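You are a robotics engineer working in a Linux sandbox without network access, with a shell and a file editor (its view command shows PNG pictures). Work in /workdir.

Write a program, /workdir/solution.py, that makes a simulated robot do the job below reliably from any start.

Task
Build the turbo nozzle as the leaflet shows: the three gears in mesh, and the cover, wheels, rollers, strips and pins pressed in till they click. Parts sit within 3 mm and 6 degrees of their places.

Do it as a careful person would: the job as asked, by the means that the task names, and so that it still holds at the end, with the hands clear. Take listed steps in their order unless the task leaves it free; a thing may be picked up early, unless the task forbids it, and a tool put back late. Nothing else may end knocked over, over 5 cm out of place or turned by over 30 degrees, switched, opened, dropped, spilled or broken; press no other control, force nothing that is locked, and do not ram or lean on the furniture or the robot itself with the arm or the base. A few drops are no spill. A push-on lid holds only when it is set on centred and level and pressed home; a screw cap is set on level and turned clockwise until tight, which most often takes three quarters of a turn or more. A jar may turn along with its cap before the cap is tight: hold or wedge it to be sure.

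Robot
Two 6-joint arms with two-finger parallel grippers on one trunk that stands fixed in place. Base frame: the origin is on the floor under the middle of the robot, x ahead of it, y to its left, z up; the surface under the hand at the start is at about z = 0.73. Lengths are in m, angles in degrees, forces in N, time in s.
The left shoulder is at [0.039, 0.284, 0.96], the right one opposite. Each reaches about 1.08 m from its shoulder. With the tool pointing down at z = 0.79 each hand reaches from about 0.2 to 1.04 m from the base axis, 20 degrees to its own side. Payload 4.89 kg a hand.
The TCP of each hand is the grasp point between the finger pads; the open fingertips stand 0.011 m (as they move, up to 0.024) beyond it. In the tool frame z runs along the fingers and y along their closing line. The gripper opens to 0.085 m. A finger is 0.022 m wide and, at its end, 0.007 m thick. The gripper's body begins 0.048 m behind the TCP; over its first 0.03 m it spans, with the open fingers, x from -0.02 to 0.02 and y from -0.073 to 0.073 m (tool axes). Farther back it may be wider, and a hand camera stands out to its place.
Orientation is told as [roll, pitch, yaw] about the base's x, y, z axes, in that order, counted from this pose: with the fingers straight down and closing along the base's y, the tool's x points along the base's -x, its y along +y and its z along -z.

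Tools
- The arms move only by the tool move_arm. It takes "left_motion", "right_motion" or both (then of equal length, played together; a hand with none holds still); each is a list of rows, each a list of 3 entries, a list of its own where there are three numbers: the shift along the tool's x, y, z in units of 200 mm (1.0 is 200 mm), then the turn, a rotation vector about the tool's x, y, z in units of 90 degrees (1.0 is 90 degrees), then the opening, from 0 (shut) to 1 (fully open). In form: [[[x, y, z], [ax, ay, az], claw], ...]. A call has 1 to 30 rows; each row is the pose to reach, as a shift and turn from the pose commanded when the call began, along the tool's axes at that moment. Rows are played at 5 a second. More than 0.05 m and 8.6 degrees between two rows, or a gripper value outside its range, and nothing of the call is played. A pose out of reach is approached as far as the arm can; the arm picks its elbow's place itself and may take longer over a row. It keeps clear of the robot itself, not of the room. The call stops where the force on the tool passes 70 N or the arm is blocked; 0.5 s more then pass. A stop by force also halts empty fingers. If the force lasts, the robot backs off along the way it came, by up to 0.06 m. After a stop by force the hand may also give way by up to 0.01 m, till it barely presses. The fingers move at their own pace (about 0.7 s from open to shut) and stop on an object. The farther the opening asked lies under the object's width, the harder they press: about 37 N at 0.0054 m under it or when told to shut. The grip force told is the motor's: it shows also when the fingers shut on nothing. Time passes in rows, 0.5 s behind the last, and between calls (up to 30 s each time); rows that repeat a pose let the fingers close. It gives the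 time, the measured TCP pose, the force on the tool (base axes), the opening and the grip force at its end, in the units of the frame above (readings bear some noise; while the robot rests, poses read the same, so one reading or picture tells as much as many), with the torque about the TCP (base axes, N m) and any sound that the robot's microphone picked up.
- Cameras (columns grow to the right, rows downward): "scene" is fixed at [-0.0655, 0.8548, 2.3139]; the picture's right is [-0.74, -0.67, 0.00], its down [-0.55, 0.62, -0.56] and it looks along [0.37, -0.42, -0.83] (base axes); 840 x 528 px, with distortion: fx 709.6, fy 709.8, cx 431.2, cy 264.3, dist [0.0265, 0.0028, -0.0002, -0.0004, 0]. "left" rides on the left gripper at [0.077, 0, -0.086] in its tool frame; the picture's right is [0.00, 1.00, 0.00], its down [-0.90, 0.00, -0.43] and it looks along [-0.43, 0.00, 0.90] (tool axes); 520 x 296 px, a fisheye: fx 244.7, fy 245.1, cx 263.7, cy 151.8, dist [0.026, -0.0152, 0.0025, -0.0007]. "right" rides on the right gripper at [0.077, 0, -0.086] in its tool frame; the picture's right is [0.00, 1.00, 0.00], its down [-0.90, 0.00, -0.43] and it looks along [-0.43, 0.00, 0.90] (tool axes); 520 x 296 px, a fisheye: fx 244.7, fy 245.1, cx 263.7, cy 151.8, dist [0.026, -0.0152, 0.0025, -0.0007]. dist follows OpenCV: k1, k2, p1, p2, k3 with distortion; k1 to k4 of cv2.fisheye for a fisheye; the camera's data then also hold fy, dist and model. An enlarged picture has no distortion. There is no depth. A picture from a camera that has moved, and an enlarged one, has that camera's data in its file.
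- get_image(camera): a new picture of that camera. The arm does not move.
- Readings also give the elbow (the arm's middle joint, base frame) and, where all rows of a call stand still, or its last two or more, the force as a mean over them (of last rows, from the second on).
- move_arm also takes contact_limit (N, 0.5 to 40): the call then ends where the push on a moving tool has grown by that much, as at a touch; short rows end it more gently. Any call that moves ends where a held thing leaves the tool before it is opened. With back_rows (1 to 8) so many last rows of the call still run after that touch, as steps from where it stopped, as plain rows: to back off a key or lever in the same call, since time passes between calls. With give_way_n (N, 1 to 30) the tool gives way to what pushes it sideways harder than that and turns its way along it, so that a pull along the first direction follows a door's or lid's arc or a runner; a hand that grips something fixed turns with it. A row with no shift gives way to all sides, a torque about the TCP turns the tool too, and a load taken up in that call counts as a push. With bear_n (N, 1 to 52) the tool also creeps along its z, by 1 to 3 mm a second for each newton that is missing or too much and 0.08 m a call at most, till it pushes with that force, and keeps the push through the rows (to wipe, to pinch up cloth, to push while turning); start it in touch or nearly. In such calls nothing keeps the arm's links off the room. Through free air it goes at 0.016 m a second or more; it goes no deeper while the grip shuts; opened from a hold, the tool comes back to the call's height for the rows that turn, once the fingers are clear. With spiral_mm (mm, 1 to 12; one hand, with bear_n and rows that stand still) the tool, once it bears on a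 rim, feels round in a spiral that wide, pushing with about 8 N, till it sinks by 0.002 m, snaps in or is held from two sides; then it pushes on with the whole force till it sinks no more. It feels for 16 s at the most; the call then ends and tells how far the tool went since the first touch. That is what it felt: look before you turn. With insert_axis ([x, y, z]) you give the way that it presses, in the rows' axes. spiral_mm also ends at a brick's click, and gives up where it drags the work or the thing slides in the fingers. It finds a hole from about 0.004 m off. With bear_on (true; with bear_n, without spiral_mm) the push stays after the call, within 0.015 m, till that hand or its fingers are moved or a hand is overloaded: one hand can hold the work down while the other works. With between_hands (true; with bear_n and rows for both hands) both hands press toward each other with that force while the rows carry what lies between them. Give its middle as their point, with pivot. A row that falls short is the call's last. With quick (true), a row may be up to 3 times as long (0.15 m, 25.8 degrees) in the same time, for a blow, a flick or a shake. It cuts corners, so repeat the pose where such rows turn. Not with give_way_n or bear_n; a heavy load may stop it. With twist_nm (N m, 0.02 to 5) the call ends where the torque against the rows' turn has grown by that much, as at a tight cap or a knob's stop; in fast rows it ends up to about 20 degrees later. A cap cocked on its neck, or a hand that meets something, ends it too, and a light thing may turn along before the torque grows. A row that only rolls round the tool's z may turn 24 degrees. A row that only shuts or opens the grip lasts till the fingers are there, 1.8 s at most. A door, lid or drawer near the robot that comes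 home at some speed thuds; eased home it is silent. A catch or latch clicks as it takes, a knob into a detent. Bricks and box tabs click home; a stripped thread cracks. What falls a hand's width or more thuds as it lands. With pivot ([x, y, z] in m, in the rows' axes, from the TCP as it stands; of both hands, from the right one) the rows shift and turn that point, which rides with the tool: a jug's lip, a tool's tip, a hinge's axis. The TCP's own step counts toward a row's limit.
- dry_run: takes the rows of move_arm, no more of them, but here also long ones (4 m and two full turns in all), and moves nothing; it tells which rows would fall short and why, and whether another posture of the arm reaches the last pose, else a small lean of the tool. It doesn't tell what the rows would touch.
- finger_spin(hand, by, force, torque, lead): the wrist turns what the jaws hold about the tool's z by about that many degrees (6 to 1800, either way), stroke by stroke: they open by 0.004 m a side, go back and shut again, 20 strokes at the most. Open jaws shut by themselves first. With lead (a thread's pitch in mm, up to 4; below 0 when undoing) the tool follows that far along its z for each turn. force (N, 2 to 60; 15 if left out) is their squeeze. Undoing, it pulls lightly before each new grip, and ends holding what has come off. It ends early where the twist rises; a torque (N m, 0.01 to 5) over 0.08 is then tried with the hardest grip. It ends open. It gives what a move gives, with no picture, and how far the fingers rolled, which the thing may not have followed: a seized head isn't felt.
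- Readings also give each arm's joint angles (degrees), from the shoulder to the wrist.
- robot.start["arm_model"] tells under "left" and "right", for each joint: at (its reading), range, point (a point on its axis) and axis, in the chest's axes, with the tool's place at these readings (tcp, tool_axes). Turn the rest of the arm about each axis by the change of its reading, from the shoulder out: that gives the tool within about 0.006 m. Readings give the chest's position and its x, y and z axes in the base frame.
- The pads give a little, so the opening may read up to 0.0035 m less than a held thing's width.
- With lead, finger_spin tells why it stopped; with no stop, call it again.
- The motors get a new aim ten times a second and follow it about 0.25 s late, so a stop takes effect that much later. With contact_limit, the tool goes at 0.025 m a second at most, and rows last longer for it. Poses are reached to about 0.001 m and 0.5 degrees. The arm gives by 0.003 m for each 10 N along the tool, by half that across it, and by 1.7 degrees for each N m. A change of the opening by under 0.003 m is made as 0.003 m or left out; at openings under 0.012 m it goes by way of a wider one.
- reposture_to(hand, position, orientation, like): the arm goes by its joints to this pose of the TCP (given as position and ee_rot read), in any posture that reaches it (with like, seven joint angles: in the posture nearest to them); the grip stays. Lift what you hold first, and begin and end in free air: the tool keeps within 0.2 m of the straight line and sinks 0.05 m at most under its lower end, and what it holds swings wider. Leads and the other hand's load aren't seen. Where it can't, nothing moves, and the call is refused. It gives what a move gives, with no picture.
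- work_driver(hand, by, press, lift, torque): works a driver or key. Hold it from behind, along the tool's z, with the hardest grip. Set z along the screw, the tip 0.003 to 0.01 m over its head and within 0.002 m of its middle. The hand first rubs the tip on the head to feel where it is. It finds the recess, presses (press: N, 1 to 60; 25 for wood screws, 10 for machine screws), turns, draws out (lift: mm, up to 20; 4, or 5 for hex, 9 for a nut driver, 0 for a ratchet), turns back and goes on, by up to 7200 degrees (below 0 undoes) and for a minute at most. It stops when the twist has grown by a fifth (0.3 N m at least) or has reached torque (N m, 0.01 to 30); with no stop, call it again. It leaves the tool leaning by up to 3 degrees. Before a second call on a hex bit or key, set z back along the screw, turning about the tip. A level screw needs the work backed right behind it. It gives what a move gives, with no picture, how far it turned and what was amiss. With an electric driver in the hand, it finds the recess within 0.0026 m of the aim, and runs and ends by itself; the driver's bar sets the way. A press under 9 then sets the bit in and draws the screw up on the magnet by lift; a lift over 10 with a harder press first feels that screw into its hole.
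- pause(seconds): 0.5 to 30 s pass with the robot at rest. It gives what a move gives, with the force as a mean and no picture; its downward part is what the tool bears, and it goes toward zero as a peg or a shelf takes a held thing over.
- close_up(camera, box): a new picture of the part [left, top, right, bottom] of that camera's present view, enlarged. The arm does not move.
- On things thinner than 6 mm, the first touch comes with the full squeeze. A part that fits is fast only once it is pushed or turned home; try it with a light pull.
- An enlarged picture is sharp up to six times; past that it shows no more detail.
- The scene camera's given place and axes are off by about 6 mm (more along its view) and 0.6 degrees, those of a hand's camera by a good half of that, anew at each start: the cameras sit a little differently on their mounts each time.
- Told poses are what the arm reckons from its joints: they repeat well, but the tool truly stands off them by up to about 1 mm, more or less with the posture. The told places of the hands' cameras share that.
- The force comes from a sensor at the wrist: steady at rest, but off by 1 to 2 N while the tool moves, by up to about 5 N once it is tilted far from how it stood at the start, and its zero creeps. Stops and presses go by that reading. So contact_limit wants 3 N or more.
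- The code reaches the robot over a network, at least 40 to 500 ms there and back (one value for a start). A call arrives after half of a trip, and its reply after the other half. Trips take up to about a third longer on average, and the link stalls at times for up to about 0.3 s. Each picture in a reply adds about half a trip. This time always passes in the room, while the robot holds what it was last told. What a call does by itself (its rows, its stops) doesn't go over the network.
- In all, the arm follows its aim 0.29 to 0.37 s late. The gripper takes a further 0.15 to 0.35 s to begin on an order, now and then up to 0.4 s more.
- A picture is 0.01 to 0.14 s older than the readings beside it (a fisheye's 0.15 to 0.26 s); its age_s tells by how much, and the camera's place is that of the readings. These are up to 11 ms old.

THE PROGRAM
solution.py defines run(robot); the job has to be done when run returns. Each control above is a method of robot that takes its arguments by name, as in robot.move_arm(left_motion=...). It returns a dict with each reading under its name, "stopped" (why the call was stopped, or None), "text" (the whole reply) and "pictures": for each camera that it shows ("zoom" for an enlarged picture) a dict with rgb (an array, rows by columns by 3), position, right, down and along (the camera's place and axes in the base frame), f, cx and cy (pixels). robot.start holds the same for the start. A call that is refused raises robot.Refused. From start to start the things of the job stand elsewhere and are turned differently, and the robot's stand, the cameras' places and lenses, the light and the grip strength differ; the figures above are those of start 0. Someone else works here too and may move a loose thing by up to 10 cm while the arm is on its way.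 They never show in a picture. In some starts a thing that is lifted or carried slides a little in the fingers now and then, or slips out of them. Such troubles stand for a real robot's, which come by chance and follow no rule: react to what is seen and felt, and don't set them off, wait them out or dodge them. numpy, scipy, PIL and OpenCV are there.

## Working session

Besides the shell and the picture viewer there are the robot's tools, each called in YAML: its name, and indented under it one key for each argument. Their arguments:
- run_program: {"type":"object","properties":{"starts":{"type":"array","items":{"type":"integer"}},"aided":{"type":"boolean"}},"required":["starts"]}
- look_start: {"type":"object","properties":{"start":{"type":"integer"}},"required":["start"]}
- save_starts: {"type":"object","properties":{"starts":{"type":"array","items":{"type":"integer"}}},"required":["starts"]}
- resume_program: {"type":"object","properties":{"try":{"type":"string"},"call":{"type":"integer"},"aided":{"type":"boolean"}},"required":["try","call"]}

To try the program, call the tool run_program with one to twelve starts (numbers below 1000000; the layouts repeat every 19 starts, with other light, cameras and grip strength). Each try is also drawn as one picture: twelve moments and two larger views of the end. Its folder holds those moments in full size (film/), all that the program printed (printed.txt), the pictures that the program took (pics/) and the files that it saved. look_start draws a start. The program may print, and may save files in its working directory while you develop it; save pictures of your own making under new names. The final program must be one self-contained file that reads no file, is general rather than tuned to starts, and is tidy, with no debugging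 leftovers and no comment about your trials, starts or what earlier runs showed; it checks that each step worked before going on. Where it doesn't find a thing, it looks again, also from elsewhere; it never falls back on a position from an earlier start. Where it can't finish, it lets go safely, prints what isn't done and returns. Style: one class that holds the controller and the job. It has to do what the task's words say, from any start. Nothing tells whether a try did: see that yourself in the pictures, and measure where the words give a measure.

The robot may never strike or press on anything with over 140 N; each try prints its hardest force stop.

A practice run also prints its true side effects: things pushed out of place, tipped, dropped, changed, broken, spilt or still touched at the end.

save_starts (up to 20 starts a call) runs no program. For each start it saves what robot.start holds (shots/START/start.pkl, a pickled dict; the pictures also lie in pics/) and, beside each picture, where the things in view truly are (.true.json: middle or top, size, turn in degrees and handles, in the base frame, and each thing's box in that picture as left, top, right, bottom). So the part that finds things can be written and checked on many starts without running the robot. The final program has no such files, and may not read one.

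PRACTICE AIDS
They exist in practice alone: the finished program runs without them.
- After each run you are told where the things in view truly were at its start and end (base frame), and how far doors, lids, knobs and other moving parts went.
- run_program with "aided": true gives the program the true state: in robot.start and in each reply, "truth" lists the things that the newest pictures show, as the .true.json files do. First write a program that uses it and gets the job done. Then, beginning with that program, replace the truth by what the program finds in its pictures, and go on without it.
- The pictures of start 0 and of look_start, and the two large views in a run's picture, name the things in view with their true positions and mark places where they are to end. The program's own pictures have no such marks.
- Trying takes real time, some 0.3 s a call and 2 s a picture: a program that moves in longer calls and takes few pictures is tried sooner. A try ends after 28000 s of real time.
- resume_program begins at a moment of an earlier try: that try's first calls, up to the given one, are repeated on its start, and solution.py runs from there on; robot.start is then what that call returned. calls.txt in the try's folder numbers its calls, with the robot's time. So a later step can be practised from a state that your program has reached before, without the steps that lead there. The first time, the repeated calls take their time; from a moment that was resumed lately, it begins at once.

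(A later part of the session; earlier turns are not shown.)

```bash
cd /workdir; cat dev/a_geo.py dev/b_models.py dev/b_parts.py
```

```text
import re
from functools import lru_cache
from itertools import product
from types import SimpleNamespace as Record

import cv2
import numpy as np
from scipy.optimize import least_squares
from scipy.spatial import ConvexHull, cKDTree
from scipy.spatial.transform import Rotation

X, Y, Z = np.eye(3)


# ---------------------------------------------------------------- poses (4 x 4, mm, degrees)

def unit(v):
    return v / np.maximum(np.linalg.norm(v, axis=-1, keepdims=True), 1e-9)


def pose(rotation=None, position=(0, 0, 0)):
    T = np.eye(4)
    if rotation is not None:
        T[:3, :3] = rotation
    T[:3, 3] = position
    return T


def spin(axis, degrees):
    return cv2.Rodrigues(np.asarray(axis, float) * np.radians(degrees))[0]


def turn(axis, degrees):
    return pose(spin(axis, degrees))


def shift(*offset):
    return pose(None, np.ravel(offset))


def inverse(T):
    return pose(T[:3, :3].T, -T[:3, :3].T @ T[:3, 3])


def carry(T, points):
    return points @ T[:3, :3].T + T[:3, 3]


def rotvec(R):
    return Rotation.from_matrix(R[:3, :3]).as_rotvec(degrees=True)


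def nudged(T, step):
    """T shifted by step[:3] and turned about its own origin by the rotation vector step[3:]."""
    return pose(spin(step[3:], 1) @ T[:3, :3], T[:3, 3] + step[:3])


def difference(A, B):
    """The step that takes pose A to pose B."""
    return np.r_[B[:3, 3] - A[:3, 3], rotvec(B[:3, :3] @ A[:3, :3].T)]


def angle_between(a, b):
    return np.degrees(np.arccos(np.clip(np.dot(unit(a), unit(b)), -1, 1)))


# ---------------------------------------------------------------- shapes built from convex solids

def along(axis, s, u, v):
    """Points from a coordinate s on an axis and coordinates u, v on the two other axes."""
    columns = list(np.broadcast_arrays(u, v, s))
    columns.insert(axis, columns.pop())
    return np.stack(columns, -1).astype(float)


def prism(axis, outline, low, high):
    outline = np.array(outline, float)
    bottom, top = (along(axis, s, *outline.T) for s in (low, high))
    sides = np.roll(outline, -1, 0) - outline
    normals = unit(along(axis, 0, sides[:, 1], -sides[:, 0]))
    normals *= np.sign(np.sum(normals * (bottom - bottom.mean(0)), 1))[:, None]
    normals = np.vstack([normals, -np.eye(3)[axis], np.eye(3)[axis]])
    corners = np.vstack([bottom, top])
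    lines = [*zip(bottom, np.roll(bottom, -1, 0)), *zip(top, np.roll(top, -1, 0)), *zip(bottom, top)]
    return Record(normals=normals, offsets=(corners @ normals.T).max(0), corners=corners, lines=lines, profile=None)


def box(x, y, z):
    return prism(2, [(x[0], y[0]), (x[1], y[0]), (x[1], y[1]), (x[0], y[1])], min(z), max(z))


def lathe(axis, profile, centre=(0, 0), bores=()):
    """A turned solid; profile and bores list (place along the axis, radius)."""
    profile = np.array(profile, float)
    angles = np.arange(16) * np.pi / 8
    corners = np.vstack([along(axis, s, centre[0] + r * np.cos(angles), centre[1] + r * np.sin(angles))
                         for s, r in profile])
    slopes = np.diff(profile[:, 1]) / np.diff(profile[:, 0])
    facets = [unit(along(axis, -k, np.cos(angles + np.pi / 16), np.sin(angles + np.pi / 16))) for k in slopes]
    normals = np.vstack(facets + [-np.eye(3)[axis], np.eye(3)[axis]])
    return Record(normals=normals, offsets=(corners @ normals.T).max(0), corners=corners, lines=[],
                  profile=profile, slopes=slopes, axis=axis, centre=np.array(centre, float), bores=bores)


def hull(corners):
    corners = np.array(corners, float)
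    faces = np.unique(ConvexHull(corners).equations.round(6), axis=0)
    return Record(normals=faces[:, :3], offsets=-faces[:, 3], corners=corners, lines=[], profile=None)


def depth_outside(solid, points):
    """Roughly how far points lie outside a solid (negative inside)."""
    if solid.profile is None:
        return (points @ solid.normals.T - solid.offsets).max(-1)
    s, ends = points[..., solid.axis], solid.profile[[0, -1], 0]
    radius = np.linalg.norm(np.delete(points, solid.axis, -1) - solid.centre, axis=-1)
    return np.maximum(radius - np.interp(s, *solid.profile.T), np.maximum(ends[0] - s, s - ends[1]))


def spaced(length, step):
    count = max(1, int(length / step / (2 if length > 60 else 1) + 0.5))
    return (np.arange(count) + 0.5) / count


def circle(solid, s, radius, step):
    count = max(10, round(2 * np.pi * radius / step))
    a = (np.arange(count) + 0.5) * 2 * np.pi / count
    return (along(solid.axis, s, solid.centre[0] + radius * np.cos(a), solid.centre[1] + radius * np.sin(a)),
            along(solid.axis, 0, -np.sin(a), np.cos(a)))


def screen(solids):
    """A union of solids, as far as needed to tell what it hides."""
    return Record(solids=solids, corners=np.vstack([s.corners for s in solids]),
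                  normals=np.vstack([s.normals for s in solids]).astype(np.float32),
                  offsets=np.concatenate([s.offsets for s in solids]).astype(np.float32),
                  starts=np.cumsum([0] + [len(s.offsets) for s in solids[:-1]]))


def shape(solids, step=2.0):
    """A union of solids with points and tangents along its creases, ready for matching to pictures.
    The points lie a step apart, and two steps on long lines."""
    edges, marks = [], []
    for solid in solids:
        for a, b in solid.lines:
            t = spaced(np.linalg.norm(b - a), step)[:, None]
            edges.append((a + t * (b - a), unit(b - a) + 0 * t))
        if solid.profile is not None:
            edges += [circle(solid, s, r, step) for s, r in solid.profile]
            marks += [circle(solid, s, r, step) for s, r in solid.bores]
    points, tangents = (np.vstack(a) for a in zip(*edges))
    u = unit(np.cross(tangents, [0.31, 0.53, 0.79]))
    v = np.cross(tangents, u)
    a = np.arange(16)[:, None, None] * np.pi / 8
    probes = points + 0.1 * (np.cos(a) * u + np.sin(a) * v)
    filled = np.zeros(probes.shape[:2], bool)
    for solid in solids:
        near = depth_outside(solid, points) < 0.2
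        filled[:, near] |= depth_outside(solid, probes[:, near]) < 1e-6
    crease = ~np.isin(filled.sum(0), (8, 16))
    for first, second in cKDTree(np.c_[points, np.abs(tangents)]).query_pairs(0.05):
        crease[max(first, second)] = False
    points, tangents = (np.vstack(a) for a in zip((points[crease], tangents[crease]), *marks))
    return Record(step=step, points=points, tangents=tangents, **vars(screen(solids)))


def contours(model, eye):
    """Points and tangents of all lines of a shape that may show from an eye in its own frame."""
    found = [(model.points, model.tangents)]
    for solid in model.solids:
        if solid.profile is None:
            continue
        across = np.delete(eye, solid.axis) - solid.centre
        for (s0, r0), (s1, r1), slope in zip(solid.profile, solid.profile[1:], solid.slopes):
            cosine = (r0 + slope * (eye[solid.axis] - s0)) / max(np.hypot(*across), 1e-6)
            if abs(cosine) < 1 and s1 - s0 > 0.9 * model.step:
                t = spaced(s1 - s0, model.step)
                for side in (-1, 1):
                    a = np.arctan2(across[1], across[0]) + side * np.arccos(cosine)
                    r = r0 + t * (r1 - r0)
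                    found.append((along(solid.axis, s0 + t * (s1 - s0), solid.centre[0] + r * np.cos(a),
                                        solid.centre[1] + r * np.sin(a)),
                                  unit(along(solid.axis, 1 + 0 * t, slope * np.cos(a), slope * np.sin(a)))))
    return tuple(np.vstack(a) for a in zip(*found))


def hidden(model, points, eye, margin=-0.1):
    """Which points the shape (grown by a margin) hides from an eye; all in the shape's frame."""
    room = model.offsets + np.float32(margin) - model.normals @ eye.astype(np.float32)
    result = np.zeros(len(points), bool)
    for i in range(0, len(points), 500):
        rate = model.normals @ (points[i:i + 500] - eye).T.astype(np.float32)
        reach = room[:, None] / np.where(np.abs(rate) < 1e-6, np.float32(1e-6), rate)
        enters = np.maximum.reduceat(np.where(rate <= -1e-6, reach, 0), model.starts)
        leaves = np.minimum.reduceat(np.where(rate > -1e-6, reach, 1), model.starts)
        result[i:i + 500] = (enters < np.minimum(leaves, 1)).any(0)
    return result


# ---------------------------------------------------------------- the gripper (tool frame)

def fingertip(opening):
    """How far the fingertips stand beyond the TCP."""
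    return np.sqrt(57.5 ** 2 - (opening / 2 - 5.7) ** 2) - 33


def pad_solids(opening):
    """The two finger pads as they look: a rubber facing on a metal plate."""
    t, g = fingertip(opening), opening / 2
    solids = []
    for half, inner, outer in ((10.85, 0, 1.5), (11, 1.5, 6.6)):
        outline = [(half, t - 37.4), (half, t - 5), (half - 0.9, t - 2.1), (half - 5, t)]
        outline += [(-x, z) for x, z in outline[::-1]]
        solids += [prism(1, outline, s * (g + inner), s * (g + outer)) for s in (-1, 1)]
    return solids


@lru_cache(maxsize=None)
def linkage_solids(opening):
    """The gripper without its pads; the first two solids belong to the finger on the -y side."""
    t, g = fingertip(opening), opening / 2
    follower = [(7.5, g + 6.6, t - 5.5), (7.5, g + 11.5, t - 5.5), (7.5, g + 13.5, t - 9), (8, g + 30, t - 42),
                (14, g + 1, t - 37.6), (14, g + 15, t - 37.6), (14, g + 1, t - 52), (8, g + 30, t - 52)]
    link = [(14, g + 1, t - 50), (8, g + 30, t - 50), (20, 5, -60), (20, 5, -86), (20, 24, -86), (8, 65, -60),
            (8, 65, -86)]
    fingers = [hull([(k * x, s * y, z) for x, y, z in corners for k in (-1, 1)])
               for s in (-1, 1) for corners in (follower, link)]
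    camera = hull([(x, y, z) for x, z in ((88, -84), (102, -108), (76, -122), (62, -96), (36, -112), (36, -130))
                   for y in (-17, 17)])
    return fingers + [box((-16, 16), (-40, 40), (-106, -53)), box((-57, -32), (-18, 18), (-126, -87)), camera,
                      box((-39, 39), (-39, 39), (-160, -104)), box((-48, 48), (-48, 48), (-300, -160))]


# ---------------------------------------------------------------- the nozzle
# The housing's frame lies on its underside below the brush's axis, with x toward the tube.
# A part's frame has the housing's axes once the part is built in.

def fork(x, y, half, gap, seat, top, thick=5.0, base=3.0, bevel=1.5):
    y = (y - thick / 2, y + thick / 2)
    prongs = [prism(1, [(x + s * gap, base), (x + s * half, base), (x + s * half, top), (x + s * (gap + bevel), top),
                        (x + s * gap, top - 1.5 * bevel)], *y) for s in (-1, 1)]
    return prongs + [box((x - gap, x + gap), y, (base, seat))]


def pocket(x, y, half_x, half_y, top):
    def wall(middle, half, s):
        return [(middle + s * half, 3), (middle + s * (half + 3), 3), (middle + s * (half + 3), top),
                (middle + s * (half + 0.9), top), (middle + s * half, top - 1.35)]
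    return [prism(1, wall(x, half_x, s), y - half_y - 3, y + half_y + 3) for s in (-1, 1)] + \
           [prism(0, wall(y, half_y, s), x - half_x - 0.9, x + half_x + 0.9) for s in (-1, 1)]


def rod(radius, low, high, bevel=0.6, bores=()):
    return lathe(1, [(low, radius - bevel), (low + bevel, radius), (high - bevel, radius), (high, radius - bevel)],
                 bores=bores)


def disc(radius, low, high):
    return lathe(1, [(low, radius), (high, radius)])


def housing_solids():
    solids = [box((-52, 94), (-136, 136), (0, 3)), box((-52, -49), (-136, 136), (3, 16.7)),
              box((91, 94), (-136, 136), (3, 16.7)), box((-28, -25), (-110, 110), (3, 16.7)),
              box((74.2, 81.1), (-50, 50), (3, 16.5)), box((74.2, 76.8), (-46.6, 46.6), (16.5, 22.3)),
              lathe(0, [(81.8, 17.4), (134, 17.4)], (0, 23.1)), lathe(0, [(134, 18.3), (148.4, 18.3)], (0, 23.1))]
    for s in (-1, 1):
        solids += [box((-49, 91), (s * 133, s * 136), (3, 16.7)), lathe(2, [(3, 11), (16.7, 11)], (0, s * 122)),
                   lathe(2, [(16.7, 6.6), (20.7, 6.6)], (0, s * 122), bores=[(20.7, 3.2)]),
                   box((25.6, 74.2), (s * 43.1, s * 50), (3, 16.5)), box((32.2, 74.2), (s * 44, s * 46.6), (16.5, 22.3)),
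                   box((25.6, 28.8), (s * 46.6, s * 50), (16.5, 21.4)),
                   box((29.6, 42.4), (s * 56.7, s * 127.3), (3, 11))]
        solids += pocket(0, s * 97, 13.3, 6.8, 15) + pocket(36, s * 92, 6.4, 35.3, 17)
        solids += fork(30.6, -34 + s * 7, 7.3, 3.3, 22, 29.5) + fork(52.1, -0.4 + s * 19.4, 7.8, 3.8, 21.5, 29.8)
        for k in (-1, 1):
            solids += fork(-39, s * 80 + k * 13, 6.3, 2.8, 32, 39) + fork(70.1, s * 88 + k * 9, 7.3, 3.3, 24, 31.4)
    return solids


TABLE_LEVEL, BOARD_LEVEL, BOARD_X, BOARD_Y = -13.0, -1.0, (-76, 222), (-400, 400)
LEAFLET_FOOT, LEAFLET_SLOPE, LEAFLET_TOP, LEAFLET_WIDTH = 242, 0.5, 255, 420
BACK_WALL, SIDE_WALL = 440, -700


def leaflet_solid(ends):
    ridge = LEAFLET_FOOT + LEAFLET_SLOPE * (LEAFLET_TOP - TABLE_LEVEL)
    return prism(1, [(LEAFLET_FOOT - 3, TABLE_LEVEL), (BACK_WALL, TABLE_LEVEL), (ridge, LEAFLET_TOP), (ridge - 12, LEAFLET_TOP)],
                 ends[0] - 4, ends[1] + 4)


def fence_solids():
    """The wooden fences that keep the housing on its spot."""
    sides = [(x, (s * 55, s * 110)) for x in ((-64.3, -52.3), (94.3, 106.3)) for s in (-1, 1)]
    sides += [((-5.5, 64), (s * 136.3, s * 148.3)) for s in (-1, 1)]
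    return [box(x, y, (BOARD_LEVEL, 7.6)) for x, y in sides]


def holder_solids():
    """The wooden holders for parts on the board."""
    solids = []
    for s in (-1, 1):
        solids += [lathe(2, [(0, 11), (15, 11)], (64 + s * 35, -335))]
        solids += fork(179, 270 + s * 97, 9, 4.4, 15, 25, 6, 0) + fork(99, 215 + s * 19.4, 7.8, 3.8, 18.5, 27, base=0)
        solids += fork(99, 305 + s * 7, 7.3, 3.3, 12, 19.5, base=0)
        for y in (-200, -270):
            solids += fork(29, y + s * 13, 6.8, 2.8, 9.5, 16.5, base=0) + fork(99, y + s * 9, 7.3, 3.3, 18, 25.5, base=0)
    return solids


def flat_hold(axis, width, u, v, middle=0.0, where=None, cost=0.0):
    """A way to hold a part: the jaws close along an axis and touch it within the ranges u and v of the other two."""
    u, v = (a.ravel() for a in np.meshgrid(*(np.linspace(low, high, int(high - low) + 1) for low, high in (u, v))))
    keep = np.ones(len(u), bool) if where is None else where(u, v)
    return Record(axis=axis, width=width, cost=cost, contact=along(axis, middle, u[keep], v[keep]))


def rim_hold(radius, low, high):
    return flat_hold(0, 2 * radius, (low, high), (0, 0))


def face_hold(width, radius):
    return flat_hold(1, width, (-radius, radius), (-radius, radius), where=lambda u, v: np.hypot(u, v) < radius)


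def end_hold(length, middle=0.0):
    return flat_hold(1, length, (-1, 1), (-1, 1), middle, cost=4.0)


def part_kinds():
    """For each kind of part: its shape, its paints, the ways it may lie, its symmetries, its places in the
    housing, the ways to hold it and the ways to set it down, the handiest first."""
    flat_ways = [np.eye(3), spin(X, 90), spin(Y, 90), spin(X, 180)]
    round_ways = [np.eye(3), spin(X, 90), spin(X, 65)]
    half_turn = [np.eye(3), spin(Z, 180)]

    def kind(name, solids, paints, rests, twins, places, holds, stands, turned=False, clicks=False, entered=5.5, fringe=0.0,
             sidestep=0.0, step=1.5):
        model = shape(solids, step)
        low, high = model.corners.min(0), model.corners.max(0)
        return Record(name=name, model=model, paints=paints, rests=rests, twins=twins, places=places, holds=holds,
                      stands=stands, turned=turned, clicks=clicks, entered=entered, fringe=fringe, sidestep=sidestep,
                      middle=(low + high) / 2, radius=np.linalg.norm(high - low) / 2)

    sole = [box((-28, -25), (-110, 110), (-12.6, 9.7))]
    for s in (-1, 1):
        sole += [box((s * 15, s * 28), (-110, 110), (9.7, 12.7)), box((-15, 15), (s * 88, s * 110), (9.7, 12.7)),
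                 box((-25, 25), (s * 107, s * 110), (-12.6, 9.7)), box((25, 28), (s * 55, s * 110), (-12.6, 9.7)),
                 lathe(2, [(-12.6, 12.5), (-8.7, 12.5)], (0, s * 122), bores=[(-8.7, 7)]),
                 box((s * 17.5, s * 25.5), (-40, 40), (12.7, 13.3))]
    cover = [box((-26, 26), (-50, 50), (13.5, 16.4)), box((23.1, 26), (-50, 50), (-16.4, 13.5))]
    cover += [box((-26, 23.1), (s * 47.1, s * 50), (-16.4, 13.5)) for s in (-1, 1)]
    strip = [box((-5.9, 5.9), (-34.75, 34.75), (-10, 9.1)), box((-3.15, 3.15), (-33.25, 33.25), (9.1, 24))]
    upright = [np.eye(3)]
    return [
        kind('bearing block', fork(0, 0, 13, 4.4, 1, 17, 13, -17, 1.4), ['white'], flat_ways, half_turn,
             [shift(0, s * 97, 20) for s in (1, -1)],
             [flat_hold(0, 26, (-6.5, 6.5), (-17, 17)),
              flat_hold(1, 13, (-13, 13), (-17, 17), where=lambda u, v: (np.abs(u) > 4.4) | (v < 1))], flat_ways[:3]),
        kind('idler gear', [disc(12.4, -4, 4), rod(3, -9.5, 9.5)], ['white'], round_ways + [spin(X, 45)], half_turn,
             [shift(30.6, -34, 25)], [rim_hold(12.7, -4, 4), face_hold(8, 12), end_hold(19)], upright, turned=True, step=1.2),
        kind('turbine', [disc(20, -15.6, 15.6), rod(3.5, -30, 23), disc(7.3, -38, -30)], ['yellow'],
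             [spin(X, angle) for angle in (0, 20, 65, -60, -90)], upright, [shift(52.1, -0.3, 25)],
             [rim_hold(20, -15, 15), face_hold(31.2, 19)], upright, turned=True),
        kind('brush roll', [disc(12.2, -86.4, 86.4), disc(8, -90, 90), rod(4, -103, 103), disc(16.4, -38, -30)],
             ['orange'], upright, upright, [shift(0, 0, 25)], [rim_hold(15, -16, 16)], upright, turned=True, entered=4.0,
             fringe=2.5, step=2),
        kind('cover', cover, ['glass'], flat_ways + [spin(Y, -90)], upright, [shift(55, 0, 32.9)],
             [flat_hold(0, 52, (-16, 16), (13.5, 16.4))], upright + [spin(Y, 90)], clicks=True, entered=8.5,
             sidestep=0.2, step=1.8),
        kind('roller', [rod(9, -10, 10, 1.2), rod(2.5, -15.5, 15.5)], ['blue'], round_ways[:2] + [spin(X, 50)], half_turn,
             [shift(-39, s * 80, 34.6) for s in (1, -1)], [rim_hold(9, -8.8, 8.8), end_hold(31)], upright,
             turned=True, clicks=True, entered=6.0, step=1.2),
        kind('bristle strip', strip, ['black'],
             upright + [spin(Y, angle) for angle in (90, 65, 115, 30)] + [spin(X, s * 18) @ spin(Y, 90) for s in (1, -1)],
             half_turn, [shift(36, s * 92, 21) for s in (1, -1)],
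             [flat_hold(0, 12, (-20, 20), (-10, 10.5)), flat_hold(1, 70, (-5.6, 5.6), (-10, 9.5), cost=2.0),
              flat_hold(0, 6.4, (-20, 20), (10, 24), cost=9.0)],
             upright + [spin(Y, 90)], clicks=True, entered=4.4, step=1.2),
        kind('wheel', [rod(19, -6, 6, 1.5, bores=[(-6, 13), (6, 13)]), rod(3, -11.5, 11.5)], ['black', 'grey'],
             round_ways, half_turn, [shift(70.1, s * 88, 27) for s in (1, -1)],
             [rim_hold(19, -4.5, 4.5), face_hold(12, 17.5), end_hold(23)], upright, turned=True, clicks=True,
             entered=6.0),
        kind('sole', sole, ['red', 'black', 'grey', 'white'], upright, upright, [shift(0, 0, 29.3)],
             [flat_hold(0, 13, (-16, 16), (9.7, 12.7), middle=-21.5), flat_hold(0, 56, (-16, 16), (9.7, 12.7))],
             upright, entered=2.5, sidestep=-1.2, step=2),
        kind('lock pin', [lathe(1, [(-9, 8.8), (7.5, 8.8), (9, 7.4)]), lathe(1, [(-23, 1.6), (-21.1, 2.9), (-9, 2.9)])],
             ['red'], [spin(X, angle) for angle in (0, 90, -90, 22, -25)], upright,
             [pose(spin(X, 90), (0, s * 122, 29.9)) for s in (1, -1)], [rim_hold(8.8, -9, 7.5), end_hold(32, -7)], upright,
             turned=True, clicks=True, entered=11.5, step=1.2),
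    ]


KINDS = {kind.name: kind for kind in part_kinds()}
HOUSING, TRAY = shape(housing_solids() + fence_solids()), shape(housing_solids())
FENCES, HOLDERS = screen(fence_solids()), screen(holder_solids())
```

```bash
cd /workdir; cat dev/c_vis.py dev/d_kin.py
```

```text
# ---------------------------------------------------------------- matching shapes to pictures

def project(view, points):
    q = (points - view.camera[:3, 3]) @ view.camera[:3, :3]
    return view.f * q[..., :2] / np.maximum(q[..., 2:], 1.0) + view.centre


def sight_lines(view, pixels):
    pixels = np.asarray(pixels, float)
    q = np.concatenate([(pixels - view.centre) / view.f, np.ones(pixels.shape[:-1] + (1,))], -1)
    return q @ view.camera[:3, :3].T


def on_level(view, pixels, height):
    rays = sight_lines(view, pixels)
    return view.camera[:3, 3] + rays * (height - view.camera[2, 3]) / np.minimum(rays[..., 2:], -1e-3)


def in_picture(view, pixels, border=4):
    return np.all((pixels > border) & (pixels < np.array(view.rgb.shape[1::-1]) - 1 - border), -1)


def visible_lines(model, T, view):
    """The contour points of a placed shape that the view can see, in the shape's frame."""
    eye = carry(inverse(T), view.camera[:3, 3])
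    points, tangents = contours(model, eye)
    keep = in_picture(view, project(view, carry(T, points)))
    keep &= np.abs(np.sum(tangents * unit(points - eye), 1)) < 0.95
    points, tangents = points[keep], tangents[keep]
    keep = ~hidden(model, points, eye)
    points, tangents = points[keep], tangents[keep]
    for other, place, margin in view.screens:
        if other is not model:
            back = inverse(place)
            keep = ~hidden(other, carry(back @ T, points), carry(back, view.camera[:3, 3]), margin)
            points, tangents = points[keep], tangents[keep]
    return points, tangents


def drawn_lines(view, T, points, tangents):
    """Where contour points fall in the picture, and the picture's normals of their lines."""
    pixels = project(view, carry(T, points))
    ahead = unit(project(view, carry(T, points + 0.2 * tangents)) - pixels)
    return pixels, np.c_[-ahead[:, 1], ahead[:, 0]]


def edge_offsets(view, pixels, normals, reach):
    """For each point the offset along its normal to the likeliest edge, and how clear that edge is."""
    steps = np.arange(-int(reach) - 3, int(reach) + 4)
    sideways = np.c_[normals[:, 1], -normals[:, 0]]
    line = pixels[:, None] + steps[:, None] * normals[:, None]
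    samples = sum(cv2.remap(view.smooth, (line + k * sideways[:, None]).astype(np.float32), None,
                            cv2.INTER_LINEAR, borderMode=cv2.BORDER_REPLICATE) for k in (-3, -1, 1, 3)) / 4
    slope = np.linalg.norm(samples[:, 2:] - samples[:, :-2], axis=-1) / 2
    left, middle, right = slope[:, :-2], slope[:, 1:-1], slope[:, 2:]
    clear = np.clip(middle / view.grain - 1, 0, None) * (middle >= left) * (middle >= right)
    clear = clear / (clear + 2)
    best = np.argmax(clear * np.exp(-0.7 * (steps[2:-2] / reach) ** 2), 1)
    left, middle, right, clear = (a[np.arange(len(best)), best] for a in (left, middle, right, clear))
    return steps[2:-2][best] + np.clip(0.5 * (right - left) / (2 * middle - left - right + 1e-6), -0.5, 0.5), clear


def pixel_motion(view, T, points, normals):
    """How far each contour point moves along its normal for a step of the pose, in pixels."""
    world = carry(T, points)
    q = (world - view.camera[:3, 3]) @ view.camera[:3, :3]
    gain = view.f / q[:, 2:] * np.c_[normals, -np.sum(normals * q[:, :2], 1) / q[:, 2]] @ view.camera[:3, :3].T
    return np.c_[gain, np.radians(np.cross(world - T[:3, 3], gain))]


def refine(model, T, views, reaches, slack=(10, 10, 10, 20, 20, 20), anchor=None):
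    """Pull a placed shape onto the edges in the views. Reaches are search widths in mm, coarse to fine;
    slack tells how far (mm, degrees) the pose is likely to lie from the anchor. The share tells how much of the
    outline has met an edge; in the even share, lines of each direction count alike, however short they are."""
    anchor = T if anchor is None else anchor
    prior = belief(slack) if np.ndim(slack) == 1 else slack
    weight, hits = prior, []
    for reach in reaches:
        seen = [(view, *visible_lines(model, T, view)) for view in views]
        seen = [item for item in seen if len(item[1]) > 3]
        for _ in range(2):
            rows, hits = [], []
            for view, points, tangents in seen:
                scale = view.f / np.linalg.norm(carry(T, points.mean(0)) - view.camera[:3, 3])
                width = max(reach * scale, 2.0)
                pixels, normals = drawn_lines(view, T, points, tangents)
                offsets, clear = edge_offsets(view, pixels, normals, width)
                rows.append(np.c_[pixel_motion(view, T, points, normals) / width, offsets / width,
                                  clear * min(width, 4.0) ** 2 / 2])
                hits.append(np.c_[clear * np.exp(-0.5 * (offsets / max(0.3 * scale, 1.2)) ** 2), normals])
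            if not rows:
                break
            rows = np.vstack(rows)
            motion, offsets, clear = rows[:, :6], rows[:, 6], rows[:, 7]
            step = np.zeros(6)
            for spread in (0.7, 0.4, 0.3):
                trust = clear / (1 + ((offsets - motion @ step) / spread) ** 2) ** 2
                weight = (motion.T * trust) @ motion + prior
                step = np.linalg.solve(weight, (motion.T * trust) @ offsets + prior @ difference(T, anchor))
            T = nudged(T, step)
    hits, normals = np.hsplit(np.vstack(hits or [np.array([0.0, 1, 0])]), [1])
    rarity = np.sum(normals @ np.linalg.inv(normals.T @ normals + 3 * np.eye(2)) * normals, 1)
    return Record(T=T, weight=weight - prior, total=len(hits), share=hits.mean(), even_share=rarity @ hits[:, 0] / rarity.sum())


def edge_maps(view, blur):
    """How clearly an edge of each of eight directions passes near each pixel."""
    blur = round(blur * 2) / 2
    if blur not in view.maps:
        dx, dy = (cv2.Sobel(view.smooth, cv2.CV_32F, *d, scale=0.125) for d in ((1, 0), (0, 1)))
        xx, yy, xy = (np.einsum('ijk,ijk->ij', a, b) for a, b in ((dx, dx), (dy, dy), (dx, dy)))
        xx, yy, xy = (cv2.GaussianBlur(a, (0, 0), 1.0) for a in (xx, yy, xy))
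        strength = np.sqrt(np.hypot(xx - yy, 2 * xy))
        clear = np.clip(strength / view.grain - 1, 0, None)
        clear = clear / (clear + 2) * (strength > 0.8 * cv2.dilate(strength, np.ones((3, 3))))
        heading = np.arctan2(2 * xy, xx - yy)
        size = 2 * int(blur / 2) + 1
        maps = [cv2.dilate(clear * np.maximum(np.cos(heading - k * np.pi / 4), 0) ** 3, np.ones((size, size)))
                for k in range(8)]
        view.maps[blur] = np.stack([cv2.GaussianBlur(m.astype(np.float32), (0, 0), blur / 2) for m in maps])
    return view.maps[blur]


def slide_scores(view, pixels, normals, shifts, blur):
    """The edge support of drawn lines for each of some shifts in the picture."""
    maps = edge_maps(view, blur)
    bins = np.rint(np.arctan2(normals[:, 1], normals[:, 0]) * 8 / np.pi).astype(int) % 8
    height, width = maps.shape[1:]
    columns = np.clip(np.rint(pixels[:, 0]).astype(int) + shifts[:, :1], 0, width - 1)
    rows = np.clip(np.rint(pixels[:, 1]).astype(int) + shifts[:, 1:], 0, height - 1)
    return maps.ravel()[(bins * height + rows) * width + columns].sum(1)


def square_of_shifts(reach, step):
    ticks = np.rint(np.arange(-np.ceil(reach / step), np.ceil(reach / step) + 1) * step).astype(int)
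    return np.stack(np.meshgrid(ticks, ticks), -1).reshape(-1, 2)


def slide(model, T, view, reach):
    """The placed shape, moved across the view by up to reach mm to where it meets the most edges."""
    points, tangents = visible_lines(model, T, view)
    if len(points) < 4:
        return T
    every = 1 + len(points) // 700
    depth = (carry(T, points.mean(0)) - view.camera[:3, 3]) @ view.camera[:3, 2]
    step = max(1.0, reach * view.f / depth / 14)
    shifts = square_of_shifts(reach * view.f / depth, step)
    scores = slide_scores(view, *drawn_lines(view, T, points[::every], tangents[::every]), shifts, max(2.0, step))
    return shift(view.camera[:3, :2] @ shifts[np.argmax(scores)] * depth / view.f) @ T


def relocate(model, T, views, prior, reaches, turns=()):
    """Match a shape that should be at a pose but may have shifted by up to the longest of some reaches, or turned."""
    view, tried, fits = views[-1], [], []

    def attempt(starts):
        for start in starts:
            if all(np.abs(difference(start, other)).max() > 0.7 for other in tried):
                fit = refine(model, start, views, (1.3, 0.8, 0.5, 0.4), prior, T)
                step = difference(T, fit.T)
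                fit.merit = fit.even_share - 0.02 * np.log1p(step @ prior @ step)
                tried.extend([start, fit.T])
                fits.append(fit)
        return max(fits, key=lambda fit: fit.merit)

    attempt([T] + [slide(model, T, view, reach) for reach in reaches])
    best = attempt([slide(model, nudged(T, np.r_[0, 0, 0, angles]), view, reaches[-1]) for angles in turns])
    return attempt([shift(offset * axis) @ best.T for axis in view.camera[:3, :2].T for offset in (-1.6, 1.6, -3.2, 3.2)])


def belief(slack, axes=np.eye(3)):
    """A prior for a pose that is likely off by so many mm along, and degrees about, some axes."""
    axes = np.kron(np.eye(2), axes)
    return axes @ np.diag(1 / np.square(slack)) @ axes.T


def make_view(rgb, f, centre, camera, screens=()):
    smooth = cv2.GaussianBlur(np.sqrt(rgb.astype(np.float32) + 4) * 24, (0, 0), 0.9)
    grain = np.percentile(np.linalg.norm(smooth[::3, 2::3][:, :150] - smooth[::3, 0::3][:, :150], axis=-1), 30)
    return Record(rgb=rgb, smooth=smooth, grain=max(0.7, 0.9 * grain), f=f, centre=np.array(centre, float),
                  camera=camera, screens=list(screens), maps={}, sought=None)


def camera_offset(views):
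    """From pictures of the fingertips, in the tool's frame: the pose in which the pads appear, and how well they fit."""
    ticks = np.arange(-11, 11.1, 0.6, dtype=np.float32)
    offsets = np.stack(np.meshgrid(ticks, ticks, ticks), -1).reshape(-1, 3)
    pads = [shape(pad_solids(view.opening), 1.0) for view in views]
    view = views[len(views) // 2]
    points, tangents = (a[::4] for a in visible_lines(pads[len(views) // 2], np.eye(4), view))
    normals = drawn_lines(view, np.eye(4), points, tangents)[1]
    bins = np.rint(np.arctan2(normals[:, 1], normals[:, 0]) * 8 / np.pi).astype(int) % 8
    scores = 0
    for point, direction in zip(points, bins):
        pixels = np.clip(np.rint(project(view, point + offsets)).astype(int), 0, np.array(view.rgb.shape[1::-1]) - 1)
        scores = scores + edge_maps(view, 2.5)[direction, pixels[:, 1], pixels[:, 0]]
    T = shift(offsets[np.argmax(scores)])
    fits = [refine(pad, T, [view], (0.6, 0.4, 0.3, 0.3), (5, 5, 5, 0.4, 0.4, 0.4)) for pad, view in zip(pads, views)]
    weight = np.diag([0, 0, 0, 1, 1, 1]) / 0.3 ** 2 + sum(fit.weight for fit in fits)
    pull = sum(fit.weight @ difference(T, fit.T) for fit in fits)
    return nudged(T, np.linalg.solve(weight + 1e-6 * np.eye(6), pull)), min(fit.share for fit in fits)


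# ---------------------------------------------------------------- the arms

DOWN = np.diag([-1.0, 1.0, -1.0])
UPPER_ARM, FOREARM, WRIST_LINK, WRIST_OFFSET, HAND_LENGTH = 425, 392, 100, 134, 242
FULL_OPENING = 85.0


def posture(arm, T):
    """For tool poses in the base frame: the arm's heading and wrist angles, points along its links,
    and how much reach it has to spare."""
    wrist = T[..., :3, 3] - HAND_LENGTH * T[..., :3, 2]
    out = wrist - arm.base
    span = np.maximum(np.hypot(out[..., 0], out[..., 1]), WRIST_OFFSET)
    heading = np.arctan2(out[..., 1], out[..., 0]) + arm.side * np.arcsin(WRIST_OFFSET / span)
    forward = along(2, 0, np.cos(heading), np.sin(heading))
    M = np.stack([forward, np.cross(Z, forward), Z + 0 * forward], -2) @ T[..., :3, :3] @ DOWN
    pitch, roll = np.arctan2(M[..., 0, 2], M[..., 2, 2]), np.arctan2(M[..., 1, 0], M[..., 1, 1])
    angles = np.degrees(np.stack([heading, pitch, -np.arcsin(np.clip(M[..., 1, 2], -1, 1)), roll], -1))

    def in_plane(ahead, above):
        return ahead[..., None] * forward + above[..., None] * Z

    knuckle = wrist - WRIST_LINK * in_plane(np.cos(pitch), -np.sin(pitch))
    ahead, above = np.sum((knuckle - arm.base) * forward, -1), knuckle[..., 2] - arm.base[2]
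    length = np.hypot(ahead, above)
    bend = (UPPER_ARM ** 2 + length ** 2 - FOREARM ** 2) / (2 * UPPER_ARM * length)
    rise = np.arctan2(above, ahead) + np.arccos(np.clip(bend, -1, 1))
    elbow, cuff = arm.base + UPPER_ARM * in_plane(np.cos(rise), np.sin(rise)), arm.base + in_plane(ahead, above)
    spare = np.minimum(np.minimum(ahead - 200, UPPER_ARM + FOREARM - 8 - length),
                       4 * ((80, 70, 168) - np.abs(angles[..., 1:])).min(-1))
    return Record(angles=angles, spare=spare, links=np.stack([(elbow + cuff) / 2, cuff, knuckle, wrist], -2))


def tool_rotation(angles):
    return Rotation.from_euler('Z', angles[0], degrees=True).as_matrix() @ \
        Rotation.from_euler('YXZ', angles[1:], degrees=True).as_matrix() @ DOWN


def line_of_poses(start, goal, length=4.0, angle=1.0):
    """Poses on the straight way to a goal, at most so many mm and degrees apart."""
    step = difference(start, goal)
    count = int(max(np.linalg.norm(step[:3]) / length, np.linalg.norm(step[3:]) / angle)) + 1
    return [nudged(start, step * (i + 1) / count) for i in range(count)]


def eased(poses, length=42.0, angle=7.2):
    """Rows picked from closely spaced poses so that the move starts and ends gently."""
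    steps = np.array([difference(a, b) for a, b in zip(poses, poses[1:])])
    cost = np.maximum(np.linalg.norm(steps[:, :3], axis=1) / length, np.linalg.norm(steps[:, 3:], axis=1) / angle)
    done = np.r_[0, np.cumsum(cost)]
    count = int(done[-1]) + 3
    pace = np.minimum(np.minimum(np.arange(count), np.arange(count)[::-1]) + 0.8, 2.0)
    marks = np.cumsum(pace) / pace.sum() * done[-1]
    return [poses[np.argmin(np.abs(done - mark))] for mark in marks[:-1]] + [poses[-1]]
```

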